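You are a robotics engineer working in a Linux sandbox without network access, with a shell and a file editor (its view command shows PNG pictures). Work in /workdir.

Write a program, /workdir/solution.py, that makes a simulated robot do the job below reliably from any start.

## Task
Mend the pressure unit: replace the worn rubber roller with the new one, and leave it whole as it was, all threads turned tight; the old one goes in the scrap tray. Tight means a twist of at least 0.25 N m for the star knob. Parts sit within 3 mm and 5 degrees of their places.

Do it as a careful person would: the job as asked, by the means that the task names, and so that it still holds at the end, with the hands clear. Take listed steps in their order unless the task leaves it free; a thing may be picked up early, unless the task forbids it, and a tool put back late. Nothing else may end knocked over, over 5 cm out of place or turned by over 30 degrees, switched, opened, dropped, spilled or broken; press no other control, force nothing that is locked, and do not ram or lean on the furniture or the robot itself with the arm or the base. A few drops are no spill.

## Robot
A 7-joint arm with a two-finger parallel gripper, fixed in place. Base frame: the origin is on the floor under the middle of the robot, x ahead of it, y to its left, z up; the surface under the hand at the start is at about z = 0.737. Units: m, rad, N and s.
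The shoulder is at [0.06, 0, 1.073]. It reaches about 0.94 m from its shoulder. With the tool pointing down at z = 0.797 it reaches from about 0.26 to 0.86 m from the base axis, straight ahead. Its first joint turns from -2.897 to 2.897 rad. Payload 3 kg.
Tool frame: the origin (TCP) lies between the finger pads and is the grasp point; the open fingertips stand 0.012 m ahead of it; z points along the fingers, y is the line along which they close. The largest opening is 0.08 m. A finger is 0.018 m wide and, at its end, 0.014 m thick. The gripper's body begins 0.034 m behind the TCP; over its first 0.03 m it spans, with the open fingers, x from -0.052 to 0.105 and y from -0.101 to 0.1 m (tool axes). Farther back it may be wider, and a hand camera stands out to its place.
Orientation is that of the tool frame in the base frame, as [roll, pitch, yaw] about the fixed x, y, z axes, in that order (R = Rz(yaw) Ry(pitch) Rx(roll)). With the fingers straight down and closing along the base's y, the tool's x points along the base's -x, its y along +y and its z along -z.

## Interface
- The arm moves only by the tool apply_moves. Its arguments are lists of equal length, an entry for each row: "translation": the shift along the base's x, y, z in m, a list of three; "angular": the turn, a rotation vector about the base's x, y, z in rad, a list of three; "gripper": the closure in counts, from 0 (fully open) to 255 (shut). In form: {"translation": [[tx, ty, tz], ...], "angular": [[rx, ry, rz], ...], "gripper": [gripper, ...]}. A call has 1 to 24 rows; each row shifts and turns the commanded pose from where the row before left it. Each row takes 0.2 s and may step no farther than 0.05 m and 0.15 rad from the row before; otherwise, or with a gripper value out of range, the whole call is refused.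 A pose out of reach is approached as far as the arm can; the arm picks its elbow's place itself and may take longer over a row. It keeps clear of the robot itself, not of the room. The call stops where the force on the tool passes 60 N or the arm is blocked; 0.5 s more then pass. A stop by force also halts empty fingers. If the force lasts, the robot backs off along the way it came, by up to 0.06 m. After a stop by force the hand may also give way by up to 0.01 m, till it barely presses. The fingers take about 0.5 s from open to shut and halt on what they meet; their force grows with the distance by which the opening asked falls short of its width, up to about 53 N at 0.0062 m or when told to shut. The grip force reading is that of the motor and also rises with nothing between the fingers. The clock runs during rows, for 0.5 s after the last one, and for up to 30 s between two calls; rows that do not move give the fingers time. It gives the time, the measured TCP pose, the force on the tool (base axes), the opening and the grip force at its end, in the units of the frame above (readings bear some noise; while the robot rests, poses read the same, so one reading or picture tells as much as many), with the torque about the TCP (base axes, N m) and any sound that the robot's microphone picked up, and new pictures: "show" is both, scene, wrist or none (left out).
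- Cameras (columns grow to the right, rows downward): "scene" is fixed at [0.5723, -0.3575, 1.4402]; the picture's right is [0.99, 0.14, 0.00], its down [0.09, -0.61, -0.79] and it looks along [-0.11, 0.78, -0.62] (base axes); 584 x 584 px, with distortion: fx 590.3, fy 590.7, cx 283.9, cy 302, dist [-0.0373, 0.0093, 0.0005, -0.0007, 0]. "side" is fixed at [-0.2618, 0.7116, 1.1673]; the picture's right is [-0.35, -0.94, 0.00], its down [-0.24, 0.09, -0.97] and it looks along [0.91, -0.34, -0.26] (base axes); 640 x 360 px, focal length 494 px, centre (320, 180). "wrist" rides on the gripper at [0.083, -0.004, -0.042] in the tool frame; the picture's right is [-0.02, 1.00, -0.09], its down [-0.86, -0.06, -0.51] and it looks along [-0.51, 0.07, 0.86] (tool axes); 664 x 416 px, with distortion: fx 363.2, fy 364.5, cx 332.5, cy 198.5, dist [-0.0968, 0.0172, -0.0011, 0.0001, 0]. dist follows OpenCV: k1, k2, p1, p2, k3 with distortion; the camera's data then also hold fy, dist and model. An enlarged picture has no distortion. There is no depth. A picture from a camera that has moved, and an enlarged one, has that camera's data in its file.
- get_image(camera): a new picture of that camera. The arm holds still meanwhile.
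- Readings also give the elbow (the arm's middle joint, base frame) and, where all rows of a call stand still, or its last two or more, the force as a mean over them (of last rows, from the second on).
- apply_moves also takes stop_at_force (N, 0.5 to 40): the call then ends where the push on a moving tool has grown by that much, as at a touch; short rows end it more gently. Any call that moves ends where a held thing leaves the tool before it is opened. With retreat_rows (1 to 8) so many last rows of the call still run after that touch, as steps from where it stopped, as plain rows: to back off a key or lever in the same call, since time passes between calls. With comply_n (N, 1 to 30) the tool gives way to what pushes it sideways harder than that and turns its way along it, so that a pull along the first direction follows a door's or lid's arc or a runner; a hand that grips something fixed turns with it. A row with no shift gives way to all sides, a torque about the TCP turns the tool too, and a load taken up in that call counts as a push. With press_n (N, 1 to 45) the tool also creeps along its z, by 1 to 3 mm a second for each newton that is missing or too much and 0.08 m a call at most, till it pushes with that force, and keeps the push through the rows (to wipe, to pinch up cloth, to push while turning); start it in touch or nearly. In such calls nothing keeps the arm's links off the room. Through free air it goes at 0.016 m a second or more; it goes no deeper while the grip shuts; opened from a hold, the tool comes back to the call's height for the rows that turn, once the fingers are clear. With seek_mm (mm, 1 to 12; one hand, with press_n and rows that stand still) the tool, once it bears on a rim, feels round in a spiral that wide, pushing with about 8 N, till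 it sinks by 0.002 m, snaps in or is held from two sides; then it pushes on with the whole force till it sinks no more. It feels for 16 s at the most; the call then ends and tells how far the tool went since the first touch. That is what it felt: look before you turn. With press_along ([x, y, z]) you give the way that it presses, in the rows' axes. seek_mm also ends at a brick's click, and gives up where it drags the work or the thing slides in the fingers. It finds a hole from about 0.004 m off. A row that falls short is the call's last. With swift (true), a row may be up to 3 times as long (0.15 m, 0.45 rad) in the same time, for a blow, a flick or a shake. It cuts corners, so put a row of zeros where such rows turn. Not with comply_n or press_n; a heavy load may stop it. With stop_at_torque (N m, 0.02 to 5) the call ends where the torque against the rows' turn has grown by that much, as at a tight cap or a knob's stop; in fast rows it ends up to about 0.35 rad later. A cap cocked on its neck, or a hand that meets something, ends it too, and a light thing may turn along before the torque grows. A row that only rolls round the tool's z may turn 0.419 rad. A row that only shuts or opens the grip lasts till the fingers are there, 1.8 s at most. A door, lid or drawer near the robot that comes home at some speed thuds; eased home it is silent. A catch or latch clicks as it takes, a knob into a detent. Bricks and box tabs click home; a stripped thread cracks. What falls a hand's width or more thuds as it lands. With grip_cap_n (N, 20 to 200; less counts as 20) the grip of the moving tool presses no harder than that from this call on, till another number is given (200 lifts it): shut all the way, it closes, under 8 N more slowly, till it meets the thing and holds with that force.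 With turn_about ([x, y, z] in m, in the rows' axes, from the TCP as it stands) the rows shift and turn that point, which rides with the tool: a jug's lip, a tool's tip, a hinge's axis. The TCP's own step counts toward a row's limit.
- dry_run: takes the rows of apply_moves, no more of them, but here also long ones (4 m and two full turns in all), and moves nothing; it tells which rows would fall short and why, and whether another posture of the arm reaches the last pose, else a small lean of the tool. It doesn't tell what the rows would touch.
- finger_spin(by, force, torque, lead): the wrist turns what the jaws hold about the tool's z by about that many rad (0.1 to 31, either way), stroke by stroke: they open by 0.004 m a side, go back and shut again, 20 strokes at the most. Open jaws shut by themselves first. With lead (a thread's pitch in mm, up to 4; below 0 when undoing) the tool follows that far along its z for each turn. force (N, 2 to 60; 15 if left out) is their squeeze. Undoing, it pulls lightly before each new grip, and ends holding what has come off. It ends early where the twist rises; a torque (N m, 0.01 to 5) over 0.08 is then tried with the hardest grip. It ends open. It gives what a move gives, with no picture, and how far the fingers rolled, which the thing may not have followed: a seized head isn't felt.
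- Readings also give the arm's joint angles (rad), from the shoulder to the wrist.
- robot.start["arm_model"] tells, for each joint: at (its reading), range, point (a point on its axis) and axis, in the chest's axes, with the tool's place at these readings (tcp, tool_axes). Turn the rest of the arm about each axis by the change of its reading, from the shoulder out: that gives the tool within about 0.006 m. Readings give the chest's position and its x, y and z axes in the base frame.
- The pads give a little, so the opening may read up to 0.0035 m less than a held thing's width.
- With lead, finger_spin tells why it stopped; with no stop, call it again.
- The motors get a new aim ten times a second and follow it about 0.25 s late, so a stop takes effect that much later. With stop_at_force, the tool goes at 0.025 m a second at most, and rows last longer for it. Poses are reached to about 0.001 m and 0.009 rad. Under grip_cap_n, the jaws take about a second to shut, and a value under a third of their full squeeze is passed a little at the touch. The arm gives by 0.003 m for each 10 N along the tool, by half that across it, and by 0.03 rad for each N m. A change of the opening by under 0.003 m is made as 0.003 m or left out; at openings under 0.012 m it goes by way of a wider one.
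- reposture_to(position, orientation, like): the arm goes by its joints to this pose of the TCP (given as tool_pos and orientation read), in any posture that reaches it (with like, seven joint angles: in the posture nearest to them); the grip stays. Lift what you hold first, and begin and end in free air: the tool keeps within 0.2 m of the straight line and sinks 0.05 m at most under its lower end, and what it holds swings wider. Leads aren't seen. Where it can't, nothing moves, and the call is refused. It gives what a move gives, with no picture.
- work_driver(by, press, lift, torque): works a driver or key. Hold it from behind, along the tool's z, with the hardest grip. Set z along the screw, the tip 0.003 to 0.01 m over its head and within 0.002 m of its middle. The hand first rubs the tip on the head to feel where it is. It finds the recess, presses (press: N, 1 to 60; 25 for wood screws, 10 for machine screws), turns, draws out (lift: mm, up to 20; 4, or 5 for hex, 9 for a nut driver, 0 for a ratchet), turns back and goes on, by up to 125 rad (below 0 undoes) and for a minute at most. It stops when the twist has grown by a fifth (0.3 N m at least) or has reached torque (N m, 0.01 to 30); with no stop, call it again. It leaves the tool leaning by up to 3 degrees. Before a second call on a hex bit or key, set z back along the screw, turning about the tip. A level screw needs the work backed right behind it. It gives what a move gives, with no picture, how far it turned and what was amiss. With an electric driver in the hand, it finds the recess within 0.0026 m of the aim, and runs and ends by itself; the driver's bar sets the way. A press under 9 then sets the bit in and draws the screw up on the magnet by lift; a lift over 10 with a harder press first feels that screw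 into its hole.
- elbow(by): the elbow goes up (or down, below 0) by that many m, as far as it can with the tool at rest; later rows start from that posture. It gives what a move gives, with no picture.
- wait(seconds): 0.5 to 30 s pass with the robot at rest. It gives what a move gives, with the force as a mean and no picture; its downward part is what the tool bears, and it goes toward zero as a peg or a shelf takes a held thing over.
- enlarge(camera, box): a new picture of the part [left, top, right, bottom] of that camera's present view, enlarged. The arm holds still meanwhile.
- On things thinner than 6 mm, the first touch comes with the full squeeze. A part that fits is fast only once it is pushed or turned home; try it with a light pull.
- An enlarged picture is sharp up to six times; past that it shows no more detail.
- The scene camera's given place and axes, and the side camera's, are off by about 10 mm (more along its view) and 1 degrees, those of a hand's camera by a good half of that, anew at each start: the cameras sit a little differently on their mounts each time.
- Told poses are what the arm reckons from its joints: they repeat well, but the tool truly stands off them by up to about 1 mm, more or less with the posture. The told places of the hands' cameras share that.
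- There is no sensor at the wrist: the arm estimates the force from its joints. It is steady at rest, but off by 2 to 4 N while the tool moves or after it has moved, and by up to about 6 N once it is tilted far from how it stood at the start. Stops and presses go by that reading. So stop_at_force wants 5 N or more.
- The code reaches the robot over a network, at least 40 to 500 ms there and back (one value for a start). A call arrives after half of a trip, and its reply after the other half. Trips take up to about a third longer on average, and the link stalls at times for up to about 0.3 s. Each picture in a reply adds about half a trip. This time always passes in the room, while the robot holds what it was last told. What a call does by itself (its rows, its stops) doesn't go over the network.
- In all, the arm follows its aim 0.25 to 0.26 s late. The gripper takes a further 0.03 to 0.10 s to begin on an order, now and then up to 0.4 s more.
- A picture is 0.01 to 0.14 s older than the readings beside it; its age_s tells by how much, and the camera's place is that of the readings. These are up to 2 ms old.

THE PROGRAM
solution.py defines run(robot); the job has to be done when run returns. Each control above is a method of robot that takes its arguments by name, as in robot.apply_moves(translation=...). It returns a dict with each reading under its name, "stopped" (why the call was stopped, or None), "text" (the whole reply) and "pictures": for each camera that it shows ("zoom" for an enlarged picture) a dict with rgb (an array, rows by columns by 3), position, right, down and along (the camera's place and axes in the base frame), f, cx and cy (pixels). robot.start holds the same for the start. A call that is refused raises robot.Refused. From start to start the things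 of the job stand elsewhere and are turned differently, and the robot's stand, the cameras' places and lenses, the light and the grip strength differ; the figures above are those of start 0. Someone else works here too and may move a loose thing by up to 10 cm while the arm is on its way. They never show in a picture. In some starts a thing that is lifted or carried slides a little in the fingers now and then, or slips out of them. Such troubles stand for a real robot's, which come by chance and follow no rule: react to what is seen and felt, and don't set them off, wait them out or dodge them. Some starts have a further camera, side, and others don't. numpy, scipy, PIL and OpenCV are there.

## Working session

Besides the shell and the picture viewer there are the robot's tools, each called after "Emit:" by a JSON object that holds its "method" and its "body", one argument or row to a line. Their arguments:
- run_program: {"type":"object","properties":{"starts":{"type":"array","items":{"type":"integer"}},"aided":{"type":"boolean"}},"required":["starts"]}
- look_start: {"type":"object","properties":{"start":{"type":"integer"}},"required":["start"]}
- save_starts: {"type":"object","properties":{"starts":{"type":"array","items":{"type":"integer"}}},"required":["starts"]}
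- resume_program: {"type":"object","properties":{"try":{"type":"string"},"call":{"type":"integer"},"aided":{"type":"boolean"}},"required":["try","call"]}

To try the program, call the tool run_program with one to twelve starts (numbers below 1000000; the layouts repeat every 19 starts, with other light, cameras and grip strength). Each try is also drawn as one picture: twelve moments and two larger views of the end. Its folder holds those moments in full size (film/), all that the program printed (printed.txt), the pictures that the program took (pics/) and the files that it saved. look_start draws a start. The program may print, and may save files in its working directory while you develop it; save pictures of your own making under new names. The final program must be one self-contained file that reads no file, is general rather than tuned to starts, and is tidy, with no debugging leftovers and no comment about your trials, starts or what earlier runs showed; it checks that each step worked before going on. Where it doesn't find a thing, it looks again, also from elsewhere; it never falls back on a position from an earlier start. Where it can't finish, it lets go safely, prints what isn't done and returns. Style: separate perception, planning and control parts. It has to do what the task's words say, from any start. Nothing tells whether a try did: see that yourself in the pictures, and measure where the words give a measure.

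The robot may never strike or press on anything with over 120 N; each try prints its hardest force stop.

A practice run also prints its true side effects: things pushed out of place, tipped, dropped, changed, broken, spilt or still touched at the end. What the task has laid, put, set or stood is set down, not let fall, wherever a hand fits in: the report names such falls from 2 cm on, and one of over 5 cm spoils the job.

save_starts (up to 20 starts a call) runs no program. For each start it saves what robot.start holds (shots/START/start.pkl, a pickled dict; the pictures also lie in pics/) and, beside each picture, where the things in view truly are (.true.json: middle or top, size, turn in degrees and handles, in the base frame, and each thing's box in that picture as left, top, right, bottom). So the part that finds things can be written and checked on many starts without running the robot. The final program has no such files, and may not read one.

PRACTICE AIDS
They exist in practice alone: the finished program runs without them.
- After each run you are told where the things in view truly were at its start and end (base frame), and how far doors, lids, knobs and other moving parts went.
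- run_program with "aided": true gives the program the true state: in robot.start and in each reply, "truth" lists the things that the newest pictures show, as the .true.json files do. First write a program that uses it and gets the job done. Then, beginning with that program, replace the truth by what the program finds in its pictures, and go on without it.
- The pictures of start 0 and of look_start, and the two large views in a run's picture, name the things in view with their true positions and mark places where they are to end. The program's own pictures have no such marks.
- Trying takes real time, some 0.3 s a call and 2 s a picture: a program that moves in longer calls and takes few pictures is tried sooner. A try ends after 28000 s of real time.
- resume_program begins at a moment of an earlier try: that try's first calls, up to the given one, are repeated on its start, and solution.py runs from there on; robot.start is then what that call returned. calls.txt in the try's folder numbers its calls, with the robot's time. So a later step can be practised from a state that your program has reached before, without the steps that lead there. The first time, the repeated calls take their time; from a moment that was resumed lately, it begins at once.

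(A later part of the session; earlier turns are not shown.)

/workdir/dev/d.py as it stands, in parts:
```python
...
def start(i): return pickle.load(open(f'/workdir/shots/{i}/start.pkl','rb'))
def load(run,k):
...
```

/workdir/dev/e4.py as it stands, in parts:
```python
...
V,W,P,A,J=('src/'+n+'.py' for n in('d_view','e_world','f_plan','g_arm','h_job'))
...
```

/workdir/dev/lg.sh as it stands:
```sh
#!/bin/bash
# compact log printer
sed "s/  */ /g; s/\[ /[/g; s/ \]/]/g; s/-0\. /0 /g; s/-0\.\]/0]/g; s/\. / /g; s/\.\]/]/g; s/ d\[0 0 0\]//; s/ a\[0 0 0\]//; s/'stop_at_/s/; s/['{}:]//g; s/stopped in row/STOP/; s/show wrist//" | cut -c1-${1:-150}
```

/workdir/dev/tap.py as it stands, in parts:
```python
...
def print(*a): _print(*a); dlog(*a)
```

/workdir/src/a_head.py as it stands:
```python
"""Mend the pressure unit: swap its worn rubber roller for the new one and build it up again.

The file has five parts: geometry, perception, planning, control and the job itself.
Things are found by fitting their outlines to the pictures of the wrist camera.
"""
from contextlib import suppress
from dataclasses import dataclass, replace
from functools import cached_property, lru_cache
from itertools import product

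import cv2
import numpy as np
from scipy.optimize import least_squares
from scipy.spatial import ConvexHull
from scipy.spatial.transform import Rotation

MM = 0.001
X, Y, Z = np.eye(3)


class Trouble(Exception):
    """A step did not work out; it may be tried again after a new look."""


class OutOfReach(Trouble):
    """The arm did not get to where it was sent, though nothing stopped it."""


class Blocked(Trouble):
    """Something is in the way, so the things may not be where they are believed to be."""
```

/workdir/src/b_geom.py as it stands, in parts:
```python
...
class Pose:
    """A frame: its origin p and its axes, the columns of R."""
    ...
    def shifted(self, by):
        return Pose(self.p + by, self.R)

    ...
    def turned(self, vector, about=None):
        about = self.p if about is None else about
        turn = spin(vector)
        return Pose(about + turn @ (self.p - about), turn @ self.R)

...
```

```bash
cd /workdir; cat runs/031_start107/log.txt | dev/lg.sh 260 | sed 's/F\[[^]]*\]//' | grep -v '^ v' | head -44; python - <<'E'
import pickle,numpy as np
for k in (107,12,0):
    s=pickle.load(open(f'/workdir/shots/{k}/start.pkl','rb')); print(s['chest position'],s['arm_model']['point'],s['arm_model']['range'])
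E
```

```text
== survey call 0 t 0
 #1 t1 n1 g0 -> p[-189.3 350.1 1048] y-180.0  T0.0 w80.0 q1.63 e20
 #2 t21 n17 d[357 222.1 74.4] a[0.1 -0.1 82.3] g0 -> p[-93.2 410 1122.2] y-157.9  T-0.23 w80.0 q0.70 out of re=row 7 (row 7 the arm would meet the robots body; short by 0.027 m and 0.087 rad) e29
 #3 t22 n1 g0 -> p[-93.2 410 1122.2] y-157.9  T-0.23 w80.0 q0.70 e29
 #4 t24 n12 d[260.8 162.2 0.1] a[-0.1 0 60.2] g0 -> p[-20 455.1 1122.1] y-140.8  T0.09 w80.0 q0.12 out of re=row 5 (row 5 the arm would meet the robots body; short by 0.026 m and 0.087 rad) e28
 #5 t25 n1 g0  -> p[-20.1 455.1 1122.1] y-140.8  T0.1 w80.0 q0.12 e28
 #6 t39 n12 d[126.1 191.4 -155.1] a[6.6 -9.2 -8] g0 -> p[-14.3 464.4 1122.4] y-141.3  T-0.2 w80.0 q0.14 out of re=row 1 (row 1 the arm would meet the robots body; short by 0.018 m and 0.017 rad) e28
 #7 t40 n1 g0 -> p[-14.4 464.3 1122.3] y-141.3  T-0.2 w80.0 q0.14 e28
 #8 t41 n12 d[120.4 182.1 -155.4] a[6.3 -8.9 -7.6] g0 -> p[-13.5 465.3 1122.2] y-141.3  T-0.13 w80.0 q0.14 out of re=row 1 (row 1 the arm would meet the robots body; short by 0.026 m and 0.035 rad) e28
 #9 t42 n1 g0  -> p[-13.6 465.3 1122.2] y-141.3  T-0.13 w80.0 q0.14 e28
 #10 t43 n14 d[182.7 228.3 -144.2] a[-7.8 4.4 44] g0 -> p[-13.6 465.3 1122.2] y-141.3  T-0.13 w80.0 q0.14 out of re=row 1 (row 1 the arm would meet the robots body; short by 0.029 m and 0.07 rad) e28
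 #11 t44 n1 g0 -> p[-13.6 465.3 1122.2] y-141.3  T-0.13 w80.0 q0.14 e28
 #12 t44 n14 d[182.8 228.3 -144.2] a[-7.8 4.4 44] g0 -> p[-13.6 465.3 1122.2] y-141.3  T-0.13 w80.0 q0.14 out of re=row 1 (row 1 the arm would meet the robots body; short by 0.029 m and 0.07 rad) e28
 #13 t45 n1 g0  -> p[-13.6 465.3 1122.2] y-141.3  T-0.14 w80.0 q0.14 e28
 #14 t47 n12 d[170.7 133.8 -171] a[19 -10.6 44] g0 -> p[-13.6 465.3 1122.2] y-141.3  T-0.13 w80.0 q0.14 out of re=row 1 (row 1 the arm would meet the robots body; short by 0.027 m and 0.105 rad) e28
 #15 t47 n1 g0 -> p[-13.6 465.3 1122.2] y-141.3  T-0.13 w80.0 q0.14 e28
 #16 t48 n12 d[170.7 133.8 -171] a[19 -10.6 44] g0 -> p[-13.6 465.3 1122.2] y-141.3  T-0.13 w80.0 q0.14 out of re=row 1 (row 1 the arm would meet the robots body; short by 0.027 m and 0.105 rad) e28
 #17 t49 n1 g0  -> p[-13.6 465.3 1122.2] y-141.3  T-0.12 w80.0 q0.14 e28
 #18 t50 n18 d[239.5 203 -162.3] a[14.3 0.6 107] g0 -> p[-13.6 465.3 1122.2] y-141.3  T-0.13 w80.0 q0.14 out of re=row 1 (row 1 the arm would meet the robots body; short by 0.022 m and 0.14 rad) e28
 #19 t51 n1 g0 -> p[-13.6 465.3 1122.2] y-141.3  T-0.13 w80.0 q0.14 e28
 #20 t52 n18 d[239.5 203 -162.3] a[14.3 0.6 107] g0 -> p[-13.6 465.3 1122.2] y-141.3  T-0.12 w80.0 q0.14 out of re=row 1 (row 1 the arm would meet the robots body; short by 0.022 m and 0.14 rad) e28
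 #21 t53 n1 g0  -> p[-13.6 465.3 1122.2] y-141.3  T-0.12 w80.0 q0.14 e28
 #22 t54 n13 d[121.4 165.4 0] a[2.8 0 101.7] g0 -> p[-13.6 465.3 1122.2] y-141.3  T-0.12 w80.0 q0.14 out of re=row 1 (row 1 the arm would meet the robots body; short by 0.016 m and 0.14 rad) e28
 #23 t55 n1 g0 -> p[-13.6 465.3 1122.2] y-141.3  T-0.12 w80.0 q0.14 e28
 #24 t56 n13 d[121.4 165.4 0] a[2.8 0 101.7] g0 -> p[-13.6 465.3 1122.2] y-141.3  T-0.12 w80.0 q0.14 out of re=row 1 (row 1 the arm would meet the robots body; short by 0.016 m and 0.14 rad) e28
 #25 t56 n1 g0  -> p[-13.6 465.3 1122.2] y-141.3  T-0.12 w80.0 q0.14 e28
 #26 t58 n16 d[96 155.2 0] a[5.2 1 124.5] g0 -> p[-12.9 465.9 1122.2] y-140.8  T-0.02 w80.0 q0.13 out of re=row 1 (row 1 the arm would meet the robots body; short by 0.011 m and 0.122 rad) e28
 #27 t58 n1 g0 -> p[-13.1 465.9 1122.2] y-140.8  T-0.03 w80.0 q0.13 e28
 #28 t59 n16 d[95.6 154.9 0] a[5.2 1 124.3] g0 -> p[-11 468.2 1122.2] y-138.8  T-0.01 w80.0 q0.09 out of re=row 1 (row 1 the arm would meet the robots body; short by 0.009 m and 0.105 rad) e28
 #29 t60 n1 g0  -> p[-11.2 468.1 1122.2] y-138.8  T-0.01 w80.0 q0.10 e28
 * calibrate [7.5 1.4 4.7] [1.3 -9.2 3.3] [139.4 687.5 755.4] y6.29 t0.0 s0.916 [0.85, 0.86, 0.85, 0.83, 0.86, 0.85, 0.82]
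 * read_build -52 [139.4 687.5 755.4] y6.29 t0.0 s0.916 None
 #30 t64 n9 d[-0.7 9.1 -13.7] a[-0.6 0.2 61.4] g0 -> p[-11.6 469.6 1122] y-130.3  T-0.3 w80.0 q-0.04 out of re=row 2 (row 2 the arm would meet the robots body; short by 0.001 m and 0.122 rad) e28
 #31 t64 n1 g0 -> p[-11.5 469.6 1122] y-130.3  T-0.3 w80.0 q-0.04 e28
 #32 t65 n8 d[-0.1 7.7 -13.5] a[-0.5 0.1 52.9] g0 -> p[-11.5 469.6 1122.1] y-130.3  T-0.3 w80.0 q-0.04 out of re=row 1 (row 1 the arm would meet the robots body; short by 0.001 m and 0.14 rad) e28
 #33 t66 n1 g0  -> p[-11.5 469.6 1122.1] y-130.3  T-0.31 w80.0 q-0.04 e28
 #34 t67 n14 d[358 42.5 -13.6] a[-0.4 0.3 14.4] g0 -> p[-11.5 469.6 1122.1] y-130.3  T-0.3 w80.0 q-0.04 out of re=row 1 (row 1 the arm would meet the robots body; short by 0.028 m and 0.017 rad) e28
 #35 t68 n1 g0 -> p[-11.5 469.6 1122.1] y-130.3  T-0.3 w80.0 q-0.04 e28
 #36 t69 n14 d[358 42.5 -13.6] a[-0.4 0.3 14.4] g0 -> p[-11.5 469.6 1122.1] y-130.3  T-0.31 w80.0 q-0.04 out of re=row 1 (row 1 the arm would meet the robots body; short by 0.028 m and 0.017 rad) e28
 #37 t69 n1 g0  -> p[-11.5 469.6 1122.1] y-130.3  T-0.3 w80.0 q-0.04 e28
 * calibrate [5.4 4.8 5.6] [0.4 -9.8 2.1] [142.5 686.4 758.6] y6.36 t0.0 s0.912 [0.85, 0.86, 0.84, 0.84, 0.86, 0.86, 0.81, 0.84, 0.85]
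 * seek_leaflet [56.7 1041.8 758.6] y-2.94 t0.0 s1.000
 * convincing new roller True q0.96 c0.91 [339.8 586.8 758.5] y6.55 t0.0 s0.912
 * find_tray [457.8 688.1 758.6] y4.51 t0.0 s1.000[119.4 98.8 30]
[-0.0, 0.0002, 1.0728] [[0.06, 0.0, 0.0], [0.06, 0.0, 0.0], [-0.0622, -0.1801, 0.2291], [-0.1071, -0.1161, 0.2555], [-0.1838, 0.262, 0.1817], [-0.1838, 0.262, 0.1817], [-0.1892, 0.3499, 0.0748]] [[-2.86234, 2.86234], [-1.72788, 1.72788], [-2.86234, 2.86234], [0.10472, 3.03687], [-2.86234, 2.86234], [-0.57596, 3.12414], [-3.64774, 2.07694]]
[-0.0002, 0.0, 1.0731] [[0.06, 0.0, 0.0], [0.06, 0.0, 0.0], [-0.0185, -0.093, 0.2916], [-0.0292, -0.0143, 0.3139], [-0.0173, 0.3615, 0.2005], [-0.0173, 0.3615, 0.2005], [-0.0085, 0.4492, 0.0936]] [[-2.86234, 2.86234], [-1.72788, 1.72788], [-2.86234, 2.86234], [0.10472, 3.03687], [-2.86234, 2.86234], [-0.57596, 3.12414], [-3.64774, 2.07694]]
[0.0, -0.0, 1.073] [[0.06, 0.0, 0.0], [0.06, 0.0, 0.0], [0.0306, -0.0952, 0.2999], [0.0392, -0.0172, 0.3255], [0.0933, 0.3589, 0.2261], [0.0933, 0.3589, 0.2261], [0.107, 0.4458, 0.1191]] [[-2.86234, 2.86234], [-1.72788, 1.72788], [-2.86234, 2.86234], [0.10472, 3.03687], [-2.86234, 2.86234], [-0.57596, 3.12414], [-3.64774, 2.07694]]
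```

View /workdir/runs/031_start107/film.png

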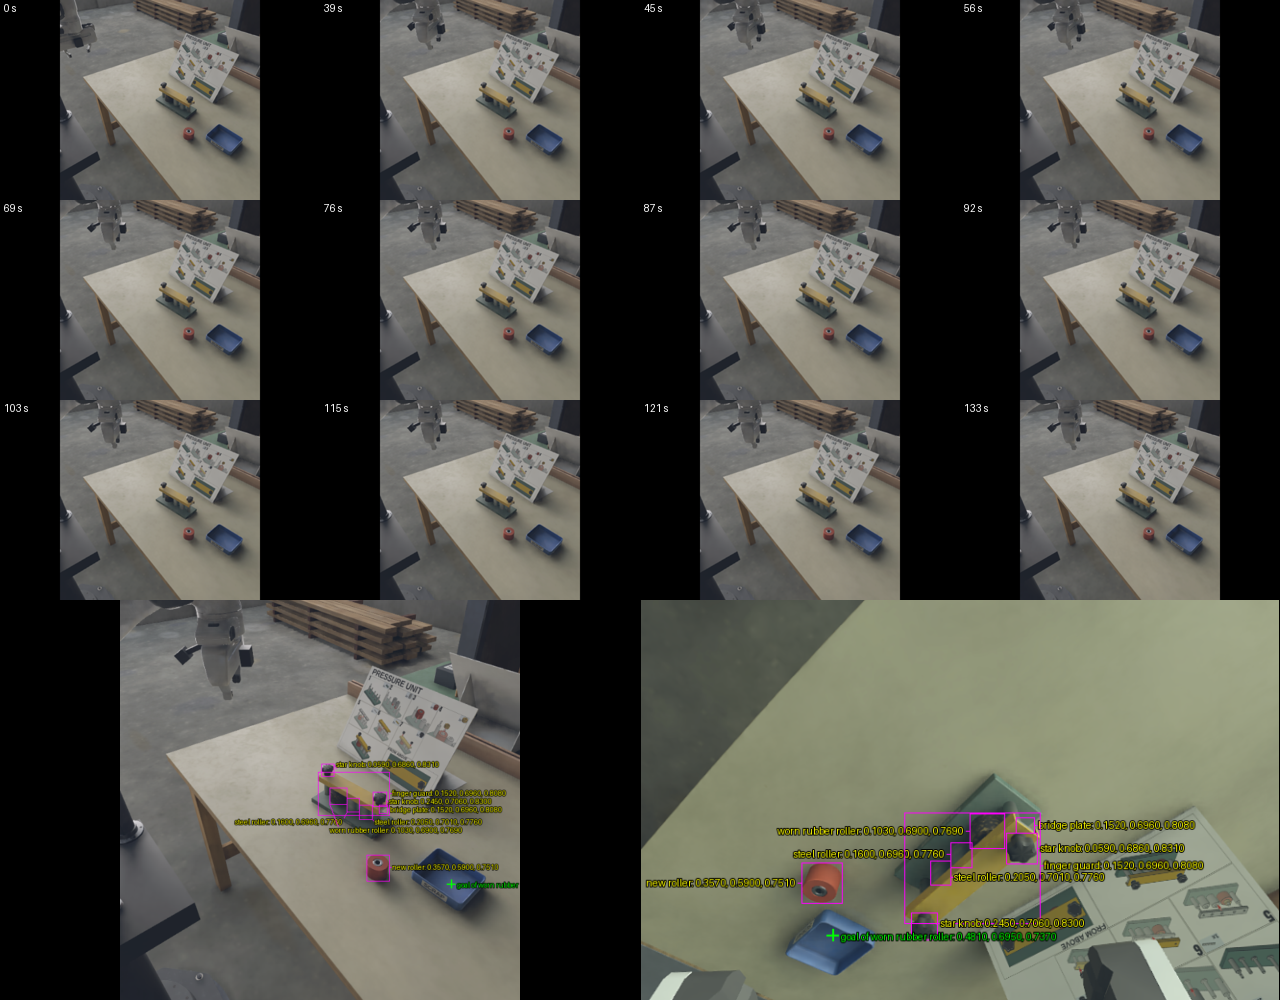

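```bash
cd /workdir; head -8 runs/031_start107/calls.txt | cut -c1-400; cat > solution.py <<'E'
import numpy as np
def run(robot):
    s=robot.start; q=s['joint angles']; print(q,s['tool_pos'],s['orientation'])
    def t(**k):
        try:
            r=robot.reposture_to(**k); print('OK',k,r['joint angles'],r['tool_pos'],r['stopped'],r['clock']); return True
        except robot.Refused as e: print('REF',k,e)
    p=[float(x) for x in s['tool_pos']]; o=[float(x) for x in s['orientation']]
    t(position=p,orientation=o,like=[2.19,q[1],0,q[3],0,q[5],2.19])
    t(position=p,orientation=o,like=[2.19,q[1],0,q[3],0,q[5],2.0])
    t(position=p,orientation=[o[0],o[1],o[2]+1.5],like=[2.19,q[1],0,q[3],0,q[5],0.69])
    t(position=p,orientation=[o[0],o[1],o[2]+2.19],like=[2.19,q[1],0,q[3],0,q[5],0.0])
E
```

```text
1 0.8 s apply_moves
2 20.8 s apply_moves
3 21.5 s apply_moves
4 23.9 s apply_moves
5 24.7 s apply_moves
6 39.2 s apply_moves
7 40.0 s apply_moves
8 40.9 s apply_moves
```

Emit:
{"method": "resume_program", "body": {
  "try": "031_start107",
  "call": 1
}}

```text
start 107: the program ran to its end; ended at 1 s after 4 calls; force stops 0; side effects: none; picture: runs/032_start107/film.png
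truly, at the start (base frame, m): new roller middle [0.357, 0.59, 0.751], turned 162.0 degrees; steel roller middle [0.16, 0.696, 0.776], turned 6.0 degrees; steel roller middle [0.205, 0.701, 0.776], turned 6.0 degrees; bridge plate middle [0.152, 0.696, 0.808], turned 6.0 degrees; finger guard middle [0.152, 0.696, 0.808], turned 6.0 degrees; star knob middle [0.059, 0.686, 0.831], turned 125.0 degrees; star knob middle [0.245, 0.706, 0.83], turned 6.0 degrees; worn rubber roller middle [0.103, 0.69, 0.769], turned 6.0 degrees; scrap top [0.481, 0.695, 0.737], turned 3.0 degrees
truly, at the end (base frame, m): new roller middle [0.357, 0.59, 0.751], turned 162.0 degrees; steel roller middle [0.16, 0.696, 0.776], turned 6.0 degrees; steel roller middle [0.205, 0.701, 0.776], turned 6.0 degrees; bridge plate middle [0.152, 0.696, 0.808], turned 6.0 degrees; finger guard middle [0.152, 0.696, 0.808], turned 6.0 degrees; star knob middle [0.059, 0.686, 0.831], turned 125.0 degrees; star knob middle [0.245, 0.706, 0.83], turned 6.0 degrees; worn rubber roller middle [0.103, 0.69, 0.769], turned 6.0 degrees; scrap top [0.481, 0.695, 0.737], turned 3.0 degrees
[0.974, -0.759, 1.087, 2.436, 0.709, 1.218, 1.63] [-0.1893, 0.3501, 1.048] [3.142, -0.002, -3.141]
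REF {'position': [-0.1893, 0.3501, 1.048], 'orientation': [3.142, -0.002, -3.141], 'like': [2.19, -0.759, 0, 2.436, 0, 1.218, 2.19]} it found no way there; nothing moved
REF {'position': [-0.1893, 0.3501, 1.048], 'orientation': [3.142, -0.002, -3.141], 'like': [2.19, -0.759, 0, 2.436, 0, 1.218, 2.0]} it found no way there; nothing moved
REF {'position': [-0.1893, 0.3501, 1.048], 'orientation': [3.142, -0.002, -1.641], 'like': [2.19, -0.759, 0, 2.436, 0, 1.218, 0.69]} it found no way there; nothing moved
REF {'position': [-0.1893, 0.3501, 1.048], 'orientation': [3.142, -0.002, -0.9510000000000001], 'like': [2.19, -0.759, 0, 2.436, 0, 1.218, 0.0]} it found no way there; nothing moved
```

```bash
cd /workdir; cat > solution.py <<'E'
import numpy as np
def run(robot):
    s=robot.start; q=s['joint angles']
    def t(**k):
        try:
            r=robot.reposture_to(**k); print('OK',k,r['joint angles'],r['tool_pos'],r['elbow'],r['stopped'],r['clock']); return True
        except robot.Refused as e: print('REF',k,e)
    p=[float(x) for x in s['tool_pos']]; o=[float(x) for x in s['orientation']]
    t(position=p,orientation=o)
    t(position=p,orientation=o,like=q)
    g=[0.168,0.572,1.122]; go=[3.1416,0,-1.705]
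    t(position=g,orientation=go,like=[1.38,0.1,0,1.8,0,1.2,0]) or t(position=g,orientation=go)
    t(position=g,orientation=go,like=[1.38,0.1,0,1.8,0,1.2,0])
    r=robot.elbow(by=0.1); print(r['text'])
E
```

```text
(no output)
```

Emit:
{"method": "resume_program", "body": {
  "try": "031_start107",
  "call": 1
}}

```text
start 107: the program ran to its end; ended at 5 s after 6 calls; force stops 0; side effects: none; picture: runs/033_start107/film.png
truly, at the start (base frame, m): new roller middle [0.357, 0.59, 0.751], turned 162.0 degrees; steel roller middle [0.16, 0.696, 0.776], turned 6.0 degrees; steel roller middle [0.205, 0.701, 0.776], turned 6.0 degrees; bridge plate middle [0.152, 0.696, 0.808], turned 6.0 degrees; finger guard middle [0.152, 0.696, 0.808], turned 6.0 degrees; star knob middle [0.059, 0.686, 0.831], turned 125.0 degrees; star knob middle [0.245, 0.706, 0.83], turned 6.0 degrees; worn rubber roller middle [0.103, 0.69, 0.769], turned 6.0 degrees; scrap top [0.481, 0.695, 0.737], turned 3.0 degrees
truly, at the end (base frame, m): new roller middle [0.357, 0.59, 0.751], turned 162.0 degrees; steel roller middle [0.16, 0.696, 0.776], turned 6.0 degrees; steel roller middle [0.205, 0.701, 0.776], turned 6.0 degrees; bridge plate middle [0.152, 0.696, 0.808], turned 6.0 degrees; finger guard middle [0.152, 0.696, 0.808], turned 6.0 degrees; star knob middle [0.059, 0.686, 0.831], turned 125.0 degrees; star knob middle [0.245, 0.706, 0.83], turned 6.0 degrees; worn rubber roller middle [0.103, 0.69, 0.769], turned 6.0 degrees; scrap top [0.481, 0.695, 0.737], turned 3.0 degrees
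OK {'position': [-0.1893, 0.3501, 1.048], 'orientation': [3.142, -0.002, -3.141]} [0.81, -1.012, 1.157, 2.407, 0.908, 1.405, 1.48] [-0.1894, 0.35, 1.0486] [-0.168, -0.1291, 1.269] None 2.0
OK {'position': [-0.1893, 0.3501, 1.048], 'orientation': [3.142, -0.002, -3.141], 'like': [0.974, -0.759, 1.087, 2.436, 0.709, 1.218, 1.63]} [0.979, -0.754, 1.086, 2.438, 0.703, 1.213, 1.635] [-0.1897, 0.3497, 1.0475] [-0.1059, -0.1161, 1.3299] None 3.2
REF {'position': [0.168, 0.572, 1.122], 'orientation': [3.1416, 0, -1.705], 'like': [1.38, 0.1, 0, 1.8, 0, 1.2, 0]} it found no way there; nothing moved
REF {'position': [0.168, 0.572, 1.122], 'orientation': [3.1416, 0, -1.705]} it found no way there; nothing moved
REF {'position': [0.168, 0.572, 1.122], 'orientation': [3.1416, 0, -1.705], 'like': [1.38, 0.1, 0, 1.8, 0, 1.2, 0]} it found no way there; nothing moved
clock: 4.8
tool_pos: [-0.1893, 0.3501, 1.0477]
orientation: [3.142, 0.0, -3.141]
ft_force: [0.8, -0.1, 0.7]
wrist_torque: [0.08, 0.15, 0.0]
gripper_width: 0.08
grasp_force: 0.0
joint angles: [1.297, -0.496, 0.84, 2.468, 0.419, 1.058, 1.857]
elbow: [-0.0271, -0.0811, 1.3769]
out of reach, approached as far as the arm can: row 1
chest position: [-0.0, 0.0003, 1.0728]
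chest axes: [[1.0, 0.0, 0.0], [0.0, 1.0, 0.0], [0.0, 0.0, 1.0]]
```

```bash
cd /workdir; cat > solution.py <<'E'
import numpy as np
def run(robot):
    def show(n,r): print(n,r['joint angles'],r['tool_pos'],r['elbow'],[v for k,v in r.items() if k.startswith('out of')]); return r
    def mv(d,a,n): return show('mv',robot.apply_moves(translation=[[x/n for x in d]]*n,angular=[[0,0,a/n]]*n,gripper=[0]*n))
    def t(**k):
        try: show('OK',robot.reposture_to(**k)); return True
        except robot.Refused as e: print('REF',e)
    mv([0,0,0],2.19,6)
    r=show('el',robot.elbow(by=0.3))
    r=show('el',robot.elbow(by=0.3))
    q=r['joint angles']
    t(position=r['tool_pos'],orientation=r['orientation'],like=[2.19,-0.3,0,q[3],0,q[5],0.0])
    for k in range(4): r=mv([0.357/4,0.222/4,0.074/4],-0.75/4,4)
    r=show('el',robot.elbow(by=0.3))
    t(position=r['tool_pos'],orientation=r['orientation'],like=[1.38,0.1,0,1.8,0,1.2,0])
    r=show('el',robot.elbow(by=-0.1))
    t(position=r['tool_pos'],orientation=r['orientation'],like=[1.38,0.1,0,1.8,0,1.2,0])
E
```

```text
(no output)
```

Emit:
{"method": "resume_program", "body": {
  "try": "031_start107",
  "call": 1
}}

```text
start 107: the program ran to its end; ended at 13 s after 12 calls; force stops 0; side effects: none; picture: runs/034_start107/film.png
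truly, at the start (base frame, m): new roller middle [0.357, 0.59, 0.751], turned 162.0 degrees; steel roller middle [0.16, 0.696, 0.776], turned 6.0 degrees; steel roller middle [0.205, 0.701, 0.776], turned 6.0 degrees; bridge plate middle [0.152, 0.696, 0.808], turned 6.0 degrees; finger guard middle [0.152, 0.696, 0.808], turned 6.0 degrees; star knob middle [0.059, 0.686, 0.831], turned 125.0 degrees; star knob middle [0.245, 0.706, 0.83], turned 6.0 degrees; worn rubber roller middle [0.103, 0.69, 0.769], turned 6.0 degrees; scrap top [0.481, 0.695, 0.737], turned 3.0 degrees
truly, at the end (base frame, m): new roller middle [0.357, 0.59, 0.751], turned 162.0 degrees; steel roller middle [0.16, 0.696, 0.776], turned 6.0 degrees; steel roller middle [0.205, 0.701, 0.776], turned 6.0 degrees; bridge plate middle [0.152, 0.696, 0.808], turned 6.0 degrees; finger guard middle [0.152, 0.696, 0.808], turned 6.0 degrees; star knob middle [0.059, 0.686, 0.831], turned 125.0 degrees; star knob middle [0.245, 0.706, 0.83], turned 6.0 degrees; worn rubber roller middle [0.103, 0.69, 0.769], turned 6.0 degrees; scrap top [0.481, 0.695, 0.737], turned 3.0 degrees; roller base middle [0.152, 0.696, 0.781], turned 6.0 degrees
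mv [1.344, -0.471, 0.799, 2.468, 0.382, 1.051, -0.309] [-0.1895, 0.3497, 1.0481] [-0.018, -0.0761, 1.381] []
el [1.342, -0.468, 0.799, 2.468, 0.386, 1.052, -0.304] [-0.1896, 0.3502, 1.0477] [-0.0179, -0.0751, 1.3809] ['row 1']
el [1.342, -0.468, 0.799, 2.468, 0.386, 1.052, -0.304] [-0.1896, 0.3502, 1.0477] [-0.0179, -0.0751, 1.3809] ['row 1']
REF it found no way there; nothing moved
mv [0.429, -1.223, 1.14, 2.339, 1.026, 1.62, -0.862] [-0.1002, 0.4051, 1.0661] [-0.2312, -0.0512, 1.213] []
mv [-0.113, -1.621, 1.031, 2.178, 1.288, 2.042, -1.019] [-0.0116, 0.4615, 1.0851] [-0.2481, 0.1059, 1.0989] []
mv [-0.129, -1.581, 1.047, 2.164, 1.271, 2.009, -1.005] [0.0004, 0.4677, 1.0871] [-0.2448, 0.112, 1.1108] ["row 1 (row 1: the arm would meet the robot's body; short by 0.013 m and 0.017 rad)"]
mv [-0.131, -1.581, 1.047, 2.162, 1.271, 2.009, -1.005] [0.0014, 0.4684, 1.0874] [-0.2439, 0.1119, 1.1108] ["row 1 (row 1: the arm would meet the robot's body; short by 0.026 m and 0.052 rad)"]
el [-0.131, -1.581, 1.047, 2.162, 1.271, 2.009, -1.005] [0.0014, 0.4684, 1.0874] [-0.2439, 0.1119, 1.1108] ['row 1']
REF it found no way there; nothing moved
el [-0.131, -1.581, 1.047, 2.162, 1.271, 2.009, -1.005] [0.0014, 0.4684, 1.0874] [-0.2439, 0.1119, 1.1108] ['row 1']
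REF it found no way there; nothing moved
```

```bash
cd /workdir; cat > solution.py <<'E'
import numpy as np
def run(robot):
    def show(n,r): print(n,np.round(r['joint angles'],2).tolist(),np.round(r['elbow'],2).tolist(),[v[:50] for k,v in r.items() if k.startswith('out of') and len(v)>6] or ''); return r
    def mv(d,a,n): return show('mv',robot.apply_moves(translation=[[x/n for x in d]]*n,angular=[[0,0,a/n]]*n,gripper=[0]*n))
    def t(**k):
        try: show('OK',robot.reposture_to(**k)); return True
        except robot.Refused as e: print('REF',e)
    mv([0,0,0],2.19,6)
    mv([0,0,0.0],0,4)
    mv([0,0,0.004],0,4)
    for k in range(8):
        r=mv([0.357/8,0.222/8,0.074/8],-0.75/8,2)
        r=show('el',robot.elbow(by=0.3))
    t(position=r['tool_pos'],orientation=r['orientation'],like=[1.38,0.1,0,1.8,0,1.2,0])
    for k in range(3): r=mv([-0.04,0.04,-0.05],0.05,2)
    robot.get_image(camera='side') if 'side' in robot.start['pictures'] else 0
E
```

```text
(no output)
```

Emit:
{"method": "resume_program", "body": {
  "try": "031_start107",
  "call": 1
}}

```text
start 107: the program ran to its end; ended at 25 s after 23 calls; force stops 0; side effects: none; picture: runs/035_start107/film.png
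truly, at the start (base frame, m): new roller middle [0.357, 0.59, 0.751], turned 162.0 degrees; steel roller middle [0.16, 0.696, 0.776], turned 6.0 degrees; steel roller middle [0.205, 0.701, 0.776], turned 6.0 degrees; bridge plate middle [0.152, 0.696, 0.808], turned 6.0 degrees; finger guard middle [0.152, 0.696, 0.808], turned 6.0 degrees; star knob middle [0.059, 0.686, 0.831], turned 125.0 degrees; star knob middle [0.245, 0.706, 0.83], turned 6.0 degrees; worn rubber roller middle [0.103, 0.69, 0.769], turned 6.0 degrees; scrap top [0.481, 0.695, 0.737], turned 3.0 degrees
truly, at the end (base frame, m): new roller middle [0.357, 0.59, 0.751], turned 162.0 degrees; steel roller middle [0.16, 0.696, 0.776], turned 6.0 degrees; steel roller middle [0.205, 0.701, 0.776], turned 6.0 degrees; bridge plate middle [0.152, 0.696, 0.808], turned 6.0 degrees; finger guard middle [0.152, 0.696, 0.808], turned 6.0 degrees; star knob middle [0.059, 0.686, 0.831], turned 125.0 degrees; star knob middle [0.245, 0.706, 0.83], turned 6.0 degrees; worn rubber roller middle [0.103, 0.69, 0.769], turned 6.0 degrees; scrap top [0.481, 0.695, 0.737], turned 3.0 degrees; roller base middle [0.152, 0.696, 0.781], turned 6.0 degrees
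mv [1.34, -0.47, 0.8, 2.47, 0.38, 1.05, -0.31] [-0.02, -0.08, 1.38] 
mv [1.34, -0.47, 0.8, 2.47, 0.39, 1.05, -0.3] [-0.02, -0.07, 1.38] 
mv [1.34, -0.47, 0.79, 2.46, 0.38, 1.06, -0.3] [-0.02, -0.08, 1.38] 
mv [0.82, -0.81, 1.08, 2.41, 0.73, 1.28, -0.62] [-0.13, -0.1, 1.32] 
el [0.82, -0.81, 1.08, 2.41, 0.73, 1.28, -0.62] [-0.13, -0.1, 1.32] 
mv [0.44, -1.19, 1.13, 2.33, 1.0, 1.6, -0.85] [-0.23, -0.05, 1.22] 
el [0.44, -1.19, 1.13, 2.34, 1.0, 1.6, -0.85] [-0.23, -0.05, 1.22] 
mv [0.05, -1.61, 1.04, 2.24, 1.25, 2.01, -1.02] [-0.26, 0.05, 1.1] 
el [0.06, -1.61, 1.04, 2.24, 1.25, 2.01, -1.02] [-0.26, 0.05, 1.1] 
mv [-0.12, -1.62, 1.03, 2.17, 1.28, 2.04, -1.02] [-0.25, 0.11, 1.1] 
el [-0.11, -1.62, 1.03, 2.17, 1.28, 2.04, -1.02] [-0.25, 0.11, 1.1] 
mv [-0.13, -1.58, 1.04, 2.16, 1.26, 2.01, -1.0] [-0.24, 0.11, 1.11] ["row 1 (row 1: the arm would meet the robot's body;"]
el [-0.13, -1.58, 1.04, 2.16, 1.26, 2.01, -1.0] [-0.25, 0.11, 1.11] 
mv [-0.13, -1.58, 1.04, 2.15, 1.26, 2.01, -1.0] [-0.24, 0.11, 1.11] ["row 1 (row 1: the arm would meet the robot's body;"]
el [-0.13, -1.58, 1.04, 2.15, 1.26, 2.01, -1.0] [-0.24, 0.11, 1.11] 
mv [-0.13, -1.58, 1.04, 2.15, 1.26, 2.01, -1.0] [-0.24, 0.11, 1.11] ["row 1 (row 1: the arm would meet the robot's body;"]
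el [-0.13, -1.58, 1.04, 2.15, 1.26, 2.01, -1.0] [-0.24, 0.11, 1.11] 
mv [-0.13, -1.58, 1.04, 2.15, 1.26, 2.01, -1.0] [-0.24, 0.11, 1.11] ["row 1 (row 1: the arm would meet the robot's body;"]
el [-0.13, -1.58, 1.04, 2.15, 1.26, 2.01, -1.0] [-0.24, 0.11, 1.11] 
REF it found no way there; nothing moved
mv [-0.04, -1.43, 1.24, 2.1, 1.27, 1.78, -0.9] [-0.24, 0.09, 1.14] 
mv [-0.09, -1.45, 1.36, 1.98, 1.37, 1.72, -0.84] [-0.24, 0.11, 1.13] 
mv [-0.12, -1.5, 1.4, 1.92, 1.45, 1.71, -0.83] [-0.24, 0.12, 1.11] ["row 2 (row 2: the arm would meet the robot's body;"]
```

```bash
cd /workdir; ls runs/035_start107/pics shots/107/pics 2>/dev/null; python - <<'E'
import pickle,glob,numpy as np
np.set_printoptions(precision=2,suppress=True,linewidth=200)
for f in sorted(glob.glob('shots/*/start.pkl'),key=lambda f:int(f.split('/')[1])):
    s=pickle.load(open(f,'rb')); print(f.split('/')[1],{k:np.round(v['position'],2).tolist() for k,v in s['pictures'].items() if k!='wrist'})
print(s.keys()); print(s['text'])
E
cat runs/023_start107/printed.txt | tail -3 | cut -c1-200
```

```text
shots/107/pics:
000_scene.json
000_scene.png
000_scene.true.json
000_side.json
000_side.png
000_side.true.json
000_wrist.json
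000_wrist.png
000_wrist.true.json
0 {'scene': [0.57, -0.36, 1.44], 'side': [-0.26, 0.71, 1.17]}
1 {'scene': [-0.74, -0.11, 1.42], 'side': [0.93, 0.02, 1.09]}
2 {'scene': [1.0, 0.12, 1.87], 'side': [1.2, 0.34, 1.09]}
3 {'scene': [-0.4, 0.45, 1.15], 'side': [1.66, -0.28, 1.38]}
4 {'scene': [0.87, 0.13, 1.33], 'side': [-0.37, 0.22, 1.07]}
5 {'scene': [1.1, 0.47, 1.1], 'side': [1.82, 0.35, 1.25]}
6 {'scene': [0.7, 0.0, 1.38], 'side': [1.37, -0.54, 1.2]}
7 {'scene': [0.77, -0.46, 1.08], 'side': [-0.19, 0.47, 1.19]}
8 {'scene': [0.84, 0.06, 1.47], 'side': [0.99, -0.52, 1.15]}
9 {'scene': [0.71, -0.22, 1.51], 'side': [1.07, -0.7, 1.23]}
10 {'scene': [1.18, -0.05, 1.53], 'side': [-0.45, 0.32, 1.28]}
11 {'scene': [0.3, 0.28, 1.43], 'side': [-0.86, -0.82, 1.15]}
12 {'scene': [1.11, 0.08, 1.61], 'side': [-0.56, 0.26, 1.14]}
13 {'scene': [-0.19, 0.5, 1.23], 'side': [0.97, -1.05, 1.49]}
14 {'scene': [1.08, -0.12, 1.19], 'side': [-0.47, 0.24, 1.11]}
15 {'scene': [0.81, -0.63, 1.69], 'side': [0.58, -0.55, 1.08]}
16 {'scene': [1.11, -0.2, 2.03], 'side': [0.89, 0.13, 1.24]}
17 {'scene': [1.22, 0.16, 1.43], 'side': [-0.36, 0.17, 1.29]}
18 {'scene': [1.09, 0.03, 1.73], 'side': [-0.38, 0.15, 1.27]}
19 {'scene': [0.82, -0.97, 1.86], 'side': [0.9, -0.43, 1.18]}
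107 {'scene': [0.75, 0.11, 1.44], 'side': [1.56, -0.26, 1.24]}
dict_keys(['stopped', 'text', 'clock', 'tool_pos', 'orientation', 'ft_force', 'wrist_torque', 'gripper_width', 'grasp_force', 'joint angles', 'elbow', 'chest position', 'chest axes', 'pictures', 'arm_model'])
clock: 0.0
tool_pos: [-0.1894, 0.3501, 1.0479]
orientation: [3.142, -0.002, -3.141]
ft_force: [0.0, 0.0, 0.0]
wrist_torque: [0.0, 0.0, 0.0]
gripper_width: 0.08
grasp_force: 0.0
joint angles: [0.974, -0.759, 1.087, 2.438, 0.709, 1.218, 1.63]
elbow: [-0.1068, -0.1161, 1.3281]
chest position: [-0.0, 0.0002, 1.0728]
chest axes: [[1.0, 0.0001, 0.0], [-0.0001, 1.0, 0.0], [0.0, 0.0, 1.0]]
Trying again, as the fingers missed the first star knob.
Giving up, as the fingers missed the first star knob. Not done: take off the first star knob; take off the second star knob; take off the finger guard; take off the bridge plate; take off the collar; 
cpu 42 calls 117 pics 15
```

```bash
cd /workdir; python - <<'E'
import cv2,numpy as np
a=cv2.imread('shots/107/pics/000_side.png'); b=cv2.imread('shots/5/pics/000_side.png'); c=cv2.imread('shots/6/pics/000_side.png'); d=cv2.imread('shots/3/pics/000_side.png')
ims=[cv2.resize(i,(640,360)) for i in (a,b,c,d)]
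cv2.imwrite('/tmp/m.png',np.vstack([np.hstack(ims[:2]),np.hstack(ims[2:])]))
E
ls runs/035_start107/ runs/035_start107/*/
```

```text
runs/035_start107/:
calls.txt
film
film.png
printed.txt
solution.py

runs/035_start107/film/:
00_0s.png
01_0s.png
02_5s.png
03_5s.png
04_11s.png
05_11s.png
06_16s.png
07_16s.png
08_21s.png
09_21s.png
10_25s.png
11_25s.png
```

View /tmp/m.png

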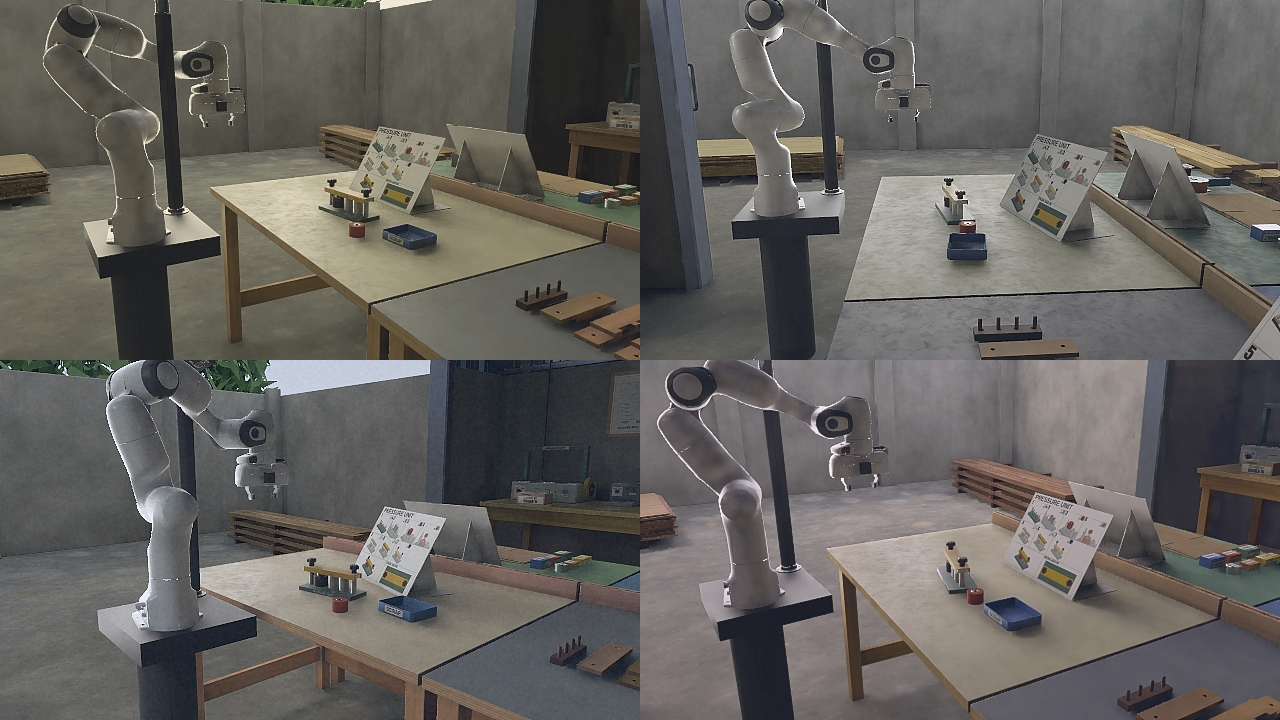

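```bash
cd /workdir; python - <<'E'
import pickle,numpy as np
np.set_printoptions(precision=3,suppress=True)
for k,(u,v) in {107:(174,210),5:(190,191),6:(197,232),3:(148,208)}.items():
    s=pickle.load(open(f'shots/{k}/start.pkl','rb')); c=s['pictures']['side']; h,w=c['rgb'].shape[:2]
    u*=w/640; v*=h/360
    d=np.array(c['along'])+(u-c['cx'])/c['f']*np.array(c['right'])+(v-c['cy'])/c['f']*np.array(c['down'])
    p=np.array(c['position']); print(k,(w,h),[p+d*(z-p[2])/d[2] for z in (0.73,0.75)], p+d*(-0.06-p[0])/d[0])
E
```

```text
107 (640, 360) [array([-0.313,  0.185,  0.73 ]), array([-0.24 ,  0.168,  0.75 ])] [-0.06   0.125  0.799]
5 (640, 360) [array([-0.277,  0.167,  0.73 ]), array([-0.196,  0.174,  0.75 ])] [-0.06   0.186  0.783]
6 (640, 360) [array([-0.12 ,  0.189,  0.73 ]), array([-0.057,  0.159,  0.75 ])] [-0.06   0.16   0.749]
3 (640, 360) [array([-0.132,  0.156,  0.73 ]), array([-0.076,  0.142,  0.75 ])] [-0.06   0.138  0.756]
```

Emit:
{"method": "save_starts", "body": {
  "starts": [202,221,240,259,196,215,234,253,206,225,244,263,200,219,238,257,195,214,207,226]
}}

```text
shots/202: start.pkl, pics/000_scene.true.json, pics/000_wrist.true.json, pics/000_side.true.json
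shots/221: start.pkl, pics/000_scene.true.json, pics/000_wrist.true.json, pics/000_side.true.json
shots/240: start.pkl, pics/000_scene.true.json, pics/000_wrist.true.json, pics/000_side.true.json
shots/259: start.pkl, pics/000_scene.true.json, pics/000_wrist.true.json, pics/000_side.true.json
shots/196: start.pkl, pics/000_scene.true.json, pics/000_wrist.true.json, pics/000_side.true.json
shots/215: start.pkl, pics/000_scene.true.json, pics/000_wrist.true.json, pics/000_side.true.json
shots/234: start.pkl, pics/000_scene.true.json, pics/000_wrist.true.json, pics/000_side.true.json
shots/253: start.pkl, pics/000_scene.true.json, pics/000_wrist.true.json, pics/000_side.true.json
shots/206: start.pkl, pics/000_scene.true.json, pics/000_wrist.true.json, pics/000_side.true.json
shots/225: start.pkl, pics/000_scene.true.json, pics/000_wrist.true.json, pics/000_side.true.json
shots/244: start.pkl, pics/000_scene.true.json, pics/000_wrist.true.json, pics/000_side.true.json
shots/263: start.pkl, pics/000_scene.true.json, pics/000_wrist.true.json, pics/000_side.true.json
shots/200: start.pkl, pics/000_scene.true.json, pics/000_wrist.true.json, pics/000_side.true.json
shots/219: start.pkl, pics/000_scene.true.json, pics/000_wrist.true.json, pics/000_side.true.json
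shots/238: start.pkl, pics/000_scene.true.json, pics/000_wrist.true.json, pics/000_side.true.json
shots/257: start.pkl, pics/000_scene.true.json, pics/000_wrist.true.json, pics/000_side.true.json
shots/195: start.pkl, pics/000_scene.true.json, pics/000_wrist.true.json, pics/000_side.true.json
shots/214: start.pkl, pics/000_scene.true.json, pics/000_wrist.true.json, pics/000_side.true.json
shots/207: start.pkl, pics/000_scene.true.json, pics/000_wrist.true.json, pics/000_side.true.json
shots/226: start.pkl, pics/000_scene.true.json, pics/000_wrist.true.json, pics/000_side.true.json
```

```bash
cd /workdir; python - <<'E'
import pickle,glob,numpy as np
np.set_printoptions(precision=2,suppress=True,linewidth=200)
R=[]
for f in sorted(glob.glob('shots/*/start.pkl'),key=lambda f:int(f.split('/')[1])):
    s=pickle.load(open(f,'rb')); p=np.array(s['tool_pos']); m=s['arm_model']; P=np.array(m['point']); sh=P[1]
    b=np.arctan2(*(p-sh)[1::-1]); e,w=P[3],P[5]; x=e[0]+(w[0]-e[0])*(0.16-e[1])/(w[1]-e[1])
    if b>1.5: R.append((round(b,2),f.split('/')[1],np.array(s['joint angles']),p,round(x,3)))
for r in sorted(R,key=lambda r:r[0]): print(*r)
E
```

```text
1.51 215 [ 1.24 -0.14  0.26  2.23  0.04  1.05  1.48] [0.09 0.5  1.07] 0.062
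1.65 257 [ 0.89 -0.4   0.68  2.26  0.26  1.21  1.43] [0.02 0.46 1.12] -0.005
1.7 5 [ 0.87 -0.35  0.79  2.38  0.29  1.03  1.47] [0.   0.45 1.05] -0.014
1.71 2 [ 1.17 -0.55  0.51  2.59  0.29  1.06  1.47] [0.01 0.38 1.06] -0.008
1.72 12 [ 0.87 -0.4   0.8   2.37  0.32  1.07  1.47] [-0.01  0.45  1.07] -0.024
1.72 17 [ 1.04 -0.52  0.63  2.51  0.34  1.09  1.44] [0.   0.4  1.06] -0.02
1.73 226 [ 1.03 -0.47  0.6   2.29  0.27  1.25  1.49] [-0.01  0.43  1.13] -0.018
1.84 10 [ 1.34 -0.53  0.45  2.52  0.25  1.12  1.63] [-0.04  0.38  1.08] -0.024
1.85 214 [ 1.34 -0.46  0.48  2.54  0.24  1.03  1.65] [-0.05  0.39  1.05] -0.025
1.88 16 [ 0.97 -0.24  0.86  2.2   0.2   1.1   1.72] [-0.09  0.48  1.09] -0.033
1.9 253 [ 0.96 -0.25  0.88  2.19  0.21  1.12  1.73] [-0.1   0.47  1.09] -0.039
1.92 6 [ 1.52 -0.35  0.37  2.41  0.14  1.06  1.8 ] [-0.09  0.41  1.07] -0.024
1.97 195 [ 1.38 -0.19  0.56  2.23  0.12  1.07  1.88] [-0.13  0.46  1.08] -0.032
1.97 200 [ 1.86 -0.35  0.1   2.52  0.04  0.97  1.94] [-0.1   0.39  1.04] -0.015
2.07 238 [ 0.99 -0.7   0.9   2.36  0.55  1.31  1.6 ] [-0.14  0.37  1.11] -0.122
2.19 107 [ 0.97 -0.76  1.09  2.44  0.71  1.22  1.63] [-0.19  0.35  1.05] -0.163
```

```bash
cd /workdir; sed -n 1,75p src/b_geom.py; cat src/a_head.py src/b_geom.py > solution.py; cat >> solution.py <<'E'
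def run(robot):
    s=robot.start; m=s.get('arm_model')
    if m is None:
        m=MODEL
    def fk(q):
        pose=Pose(np.array(m['tcp']),np.array(m['tool_axes']).T)
        for a,at,p,ax in reversed(list(zip(q,m['at'],m['point'],m['axis']))): pose=pose.turned((a-at)*np.array(ax),np.array(p))
        return pose.shifted(np.array(s['chest position']))
    def show(n,r): print(n,np.round(r['joint angles'],2).tolist(),r['tool_pos'],np.round(r['elbow'],2).tolist(),r['stopped']); return r
    def t(q):
        P=fk(q)
        try: show('OK',robot.reposture_to(position=P.p.tolist(),orientation=Rotation.from_matrix(P.R).as_euler('xyz').tolist(),like=[float(x) for x in q])); return True
        except robot.Refused as e: print('REF',np.round(q,2).tolist(),P.p.round(2),e)
    q=s['joint angles']; show('S',s); print(fk(q).p,Rotation.from_matrix(fk(q).R).as_euler('xyz'))
    t([1.0,-0.3,0,0.8,0,1.1,0]) or t([q[0],-0.3,q[2],0.8,0,1.1,0]) or t([q[0],q[1],q[2],1.2,q[4],q[5],q[6]])
    t([1.0,-0.3,0,0.8,0,1.1,0])
    t([1.0,-0.3,0,2.3,0,1.14,0]) or (t([1.0,-0.3,0,1.6,0,1.14,0]) and t([1.0,-0.3,0,2.3,0,1.14,0]))
E
python - >> solution.py <<'E'
import pickle
print('MODEL=',pickle.load(open('/workdir/shots/107/start.pkl','rb'))['arm_model'])
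E
```

```text
# ====================================================================== geometry

def spin(vector):
    return Rotation.from_rotvec(vector).as_matrix()


def spin_of(matrix):
    return Rotation.from_matrix(matrix).as_rotvec()


def norm(vector):
    return float(np.linalg.norm(vector))


def normalised(vectors):
    return vectors / np.maximum(np.linalg.norm(vectors, axis=-1, keepdims=True), 1e-12)


def wrap(angle, period=2 * np.pi):
    return (angle + period / 2) % period - period / 2


def heading(vector):
    return float(np.arctan2(vector[1], vector[0]))


def level(angle):
    return np.array([np.cos(angle), np.sin(angle), 0.0])


def at_height(point, z):
    return np.array([point[0], point[1], z])


def along_track(corners, shares):
    """The points at these shares of the way through the corners, and the way's length."""
    marks = np.r_[0, np.cumsum(np.linalg.norm(np.diff(corners, axis=0), axis=1))]
    return np.column_stack([np.interp(np.multiply(shares, marks[-1]), marks, values) for values in corners.T]), marks[-1]


@dataclass(frozen=True, eq=False)
class Pose:
    """A frame: its origin p and its axes, the columns of R."""
    p: np.ndarray
    R: np.ndarray

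    def __matmul__(self, other):
        return Pose(self.p + self.R @ other.p, self.R @ other.R)

    def inverse(self):
        return Pose(-self.R.T @ self.p, self.R.T)

    def outward(self, points):
        return np.asarray(points) @ self.R.T + self.p

    def inward(self, points):
        return (np.asarray(points) - self.p) @ self.R

    def shifted(self, by):
        return Pose(self.p + by, self.R)

    def lifted_to(self, z):
        return Pose(at_height(self.p, z), self.R)

    def turned(self, vector, about=None):
        about = self.p if about is None else about
        turn = spin(vector)
        return Pose(about + turn @ (self.p - about), turn @ self.R)

    @property
    def yaw(self):
        return heading(self.R[:, 0])


ORIGIN = Pose(np.zeros(3), np.eye(3))
```

Emit:
{"method": "resume_program", "body": {
  "try": "031_start107",
  "call": 1
}}

```text
start 107: the program ran to its end; ended at 11 s after 4 calls; force stops 0; side effects: none; picture: runs/037_start107/film.png
truly, at the start (base frame, m): new roller middle [0.357, 0.59, 0.751], turned 162.0 degrees; steel roller middle [0.16, 0.696, 0.776], turned 6.0 degrees; steel roller middle [0.205, 0.701, 0.776], turned 6.0 degrees; bridge plate middle [0.152, 0.696, 0.808], turned 6.0 degrees; finger guard middle [0.152, 0.696, 0.808], turned 6.0 degrees; star knob middle [0.059, 0.686, 0.831], turned 125.0 degrees; star knob middle [0.245, 0.706, 0.83], turned 6.0 degrees; worn rubber roller middle [0.103, 0.69, 0.769], turned 6.0 degrees; scrap top [0.481, 0.695, 0.737], turned 3.0 degrees
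truly, at the end (base frame, m): new roller middle [0.357, 0.59, 0.751], turned 162.0 degrees; steel roller middle [0.16, 0.696, 0.776], turned 6.0 degrees; steel roller middle [0.205, 0.701, 0.776], turned 6.0 degrees; bridge plate middle [0.152, 0.696, 0.808], turned 6.0 degrees; finger guard middle [0.152, 0.696, 0.808], turned 6.0 degrees; star knob middle [0.059, 0.686, 0.831], turned 125.0 degrees; star knob middle [0.245, 0.706, 0.83], turned 6.0 degrees; worn rubber roller middle [0.103, 0.69, 0.769], turned 6.0 degrees; scrap top [0.481, 0.695, 0.737], turned 3.0 degrees
S [0.97, -0.76, 1.09, 2.44, 0.71, 1.22, 1.63] [-0.1893, 0.3501, 1.048] [-0.11, -0.12, 1.33] None
[-0.18961698  0.35049685  1.04806264] [ 3.14093903e+00 -2.67745212e-03 -3.14054523e+00]
REF [1.0, -0.3, 0.0, 0.8, 0.0, 1.1, 0.0] [0.23 0.26 1.86] it found no way there; nothing moved
OK [0.98, -0.3, 1.08, 0.81, 0.0, 1.1, -0.0] [-0.303, 0.2922, 1.7748] [-0.03, -0.01, 1.39] None
OK [0.91, -0.3, 0.03, 0.8, 0.07, 1.1, -0.02] [0.2262, 0.2579, 1.8577] [0.05, -0.01, 1.4] None
OK [0.95, -0.3, 0.04, 2.3, 0.02, 1.14, -0.01] [0.3067, 0.3844, 1.1068] [0.05, -0.01, 1.4] None
```

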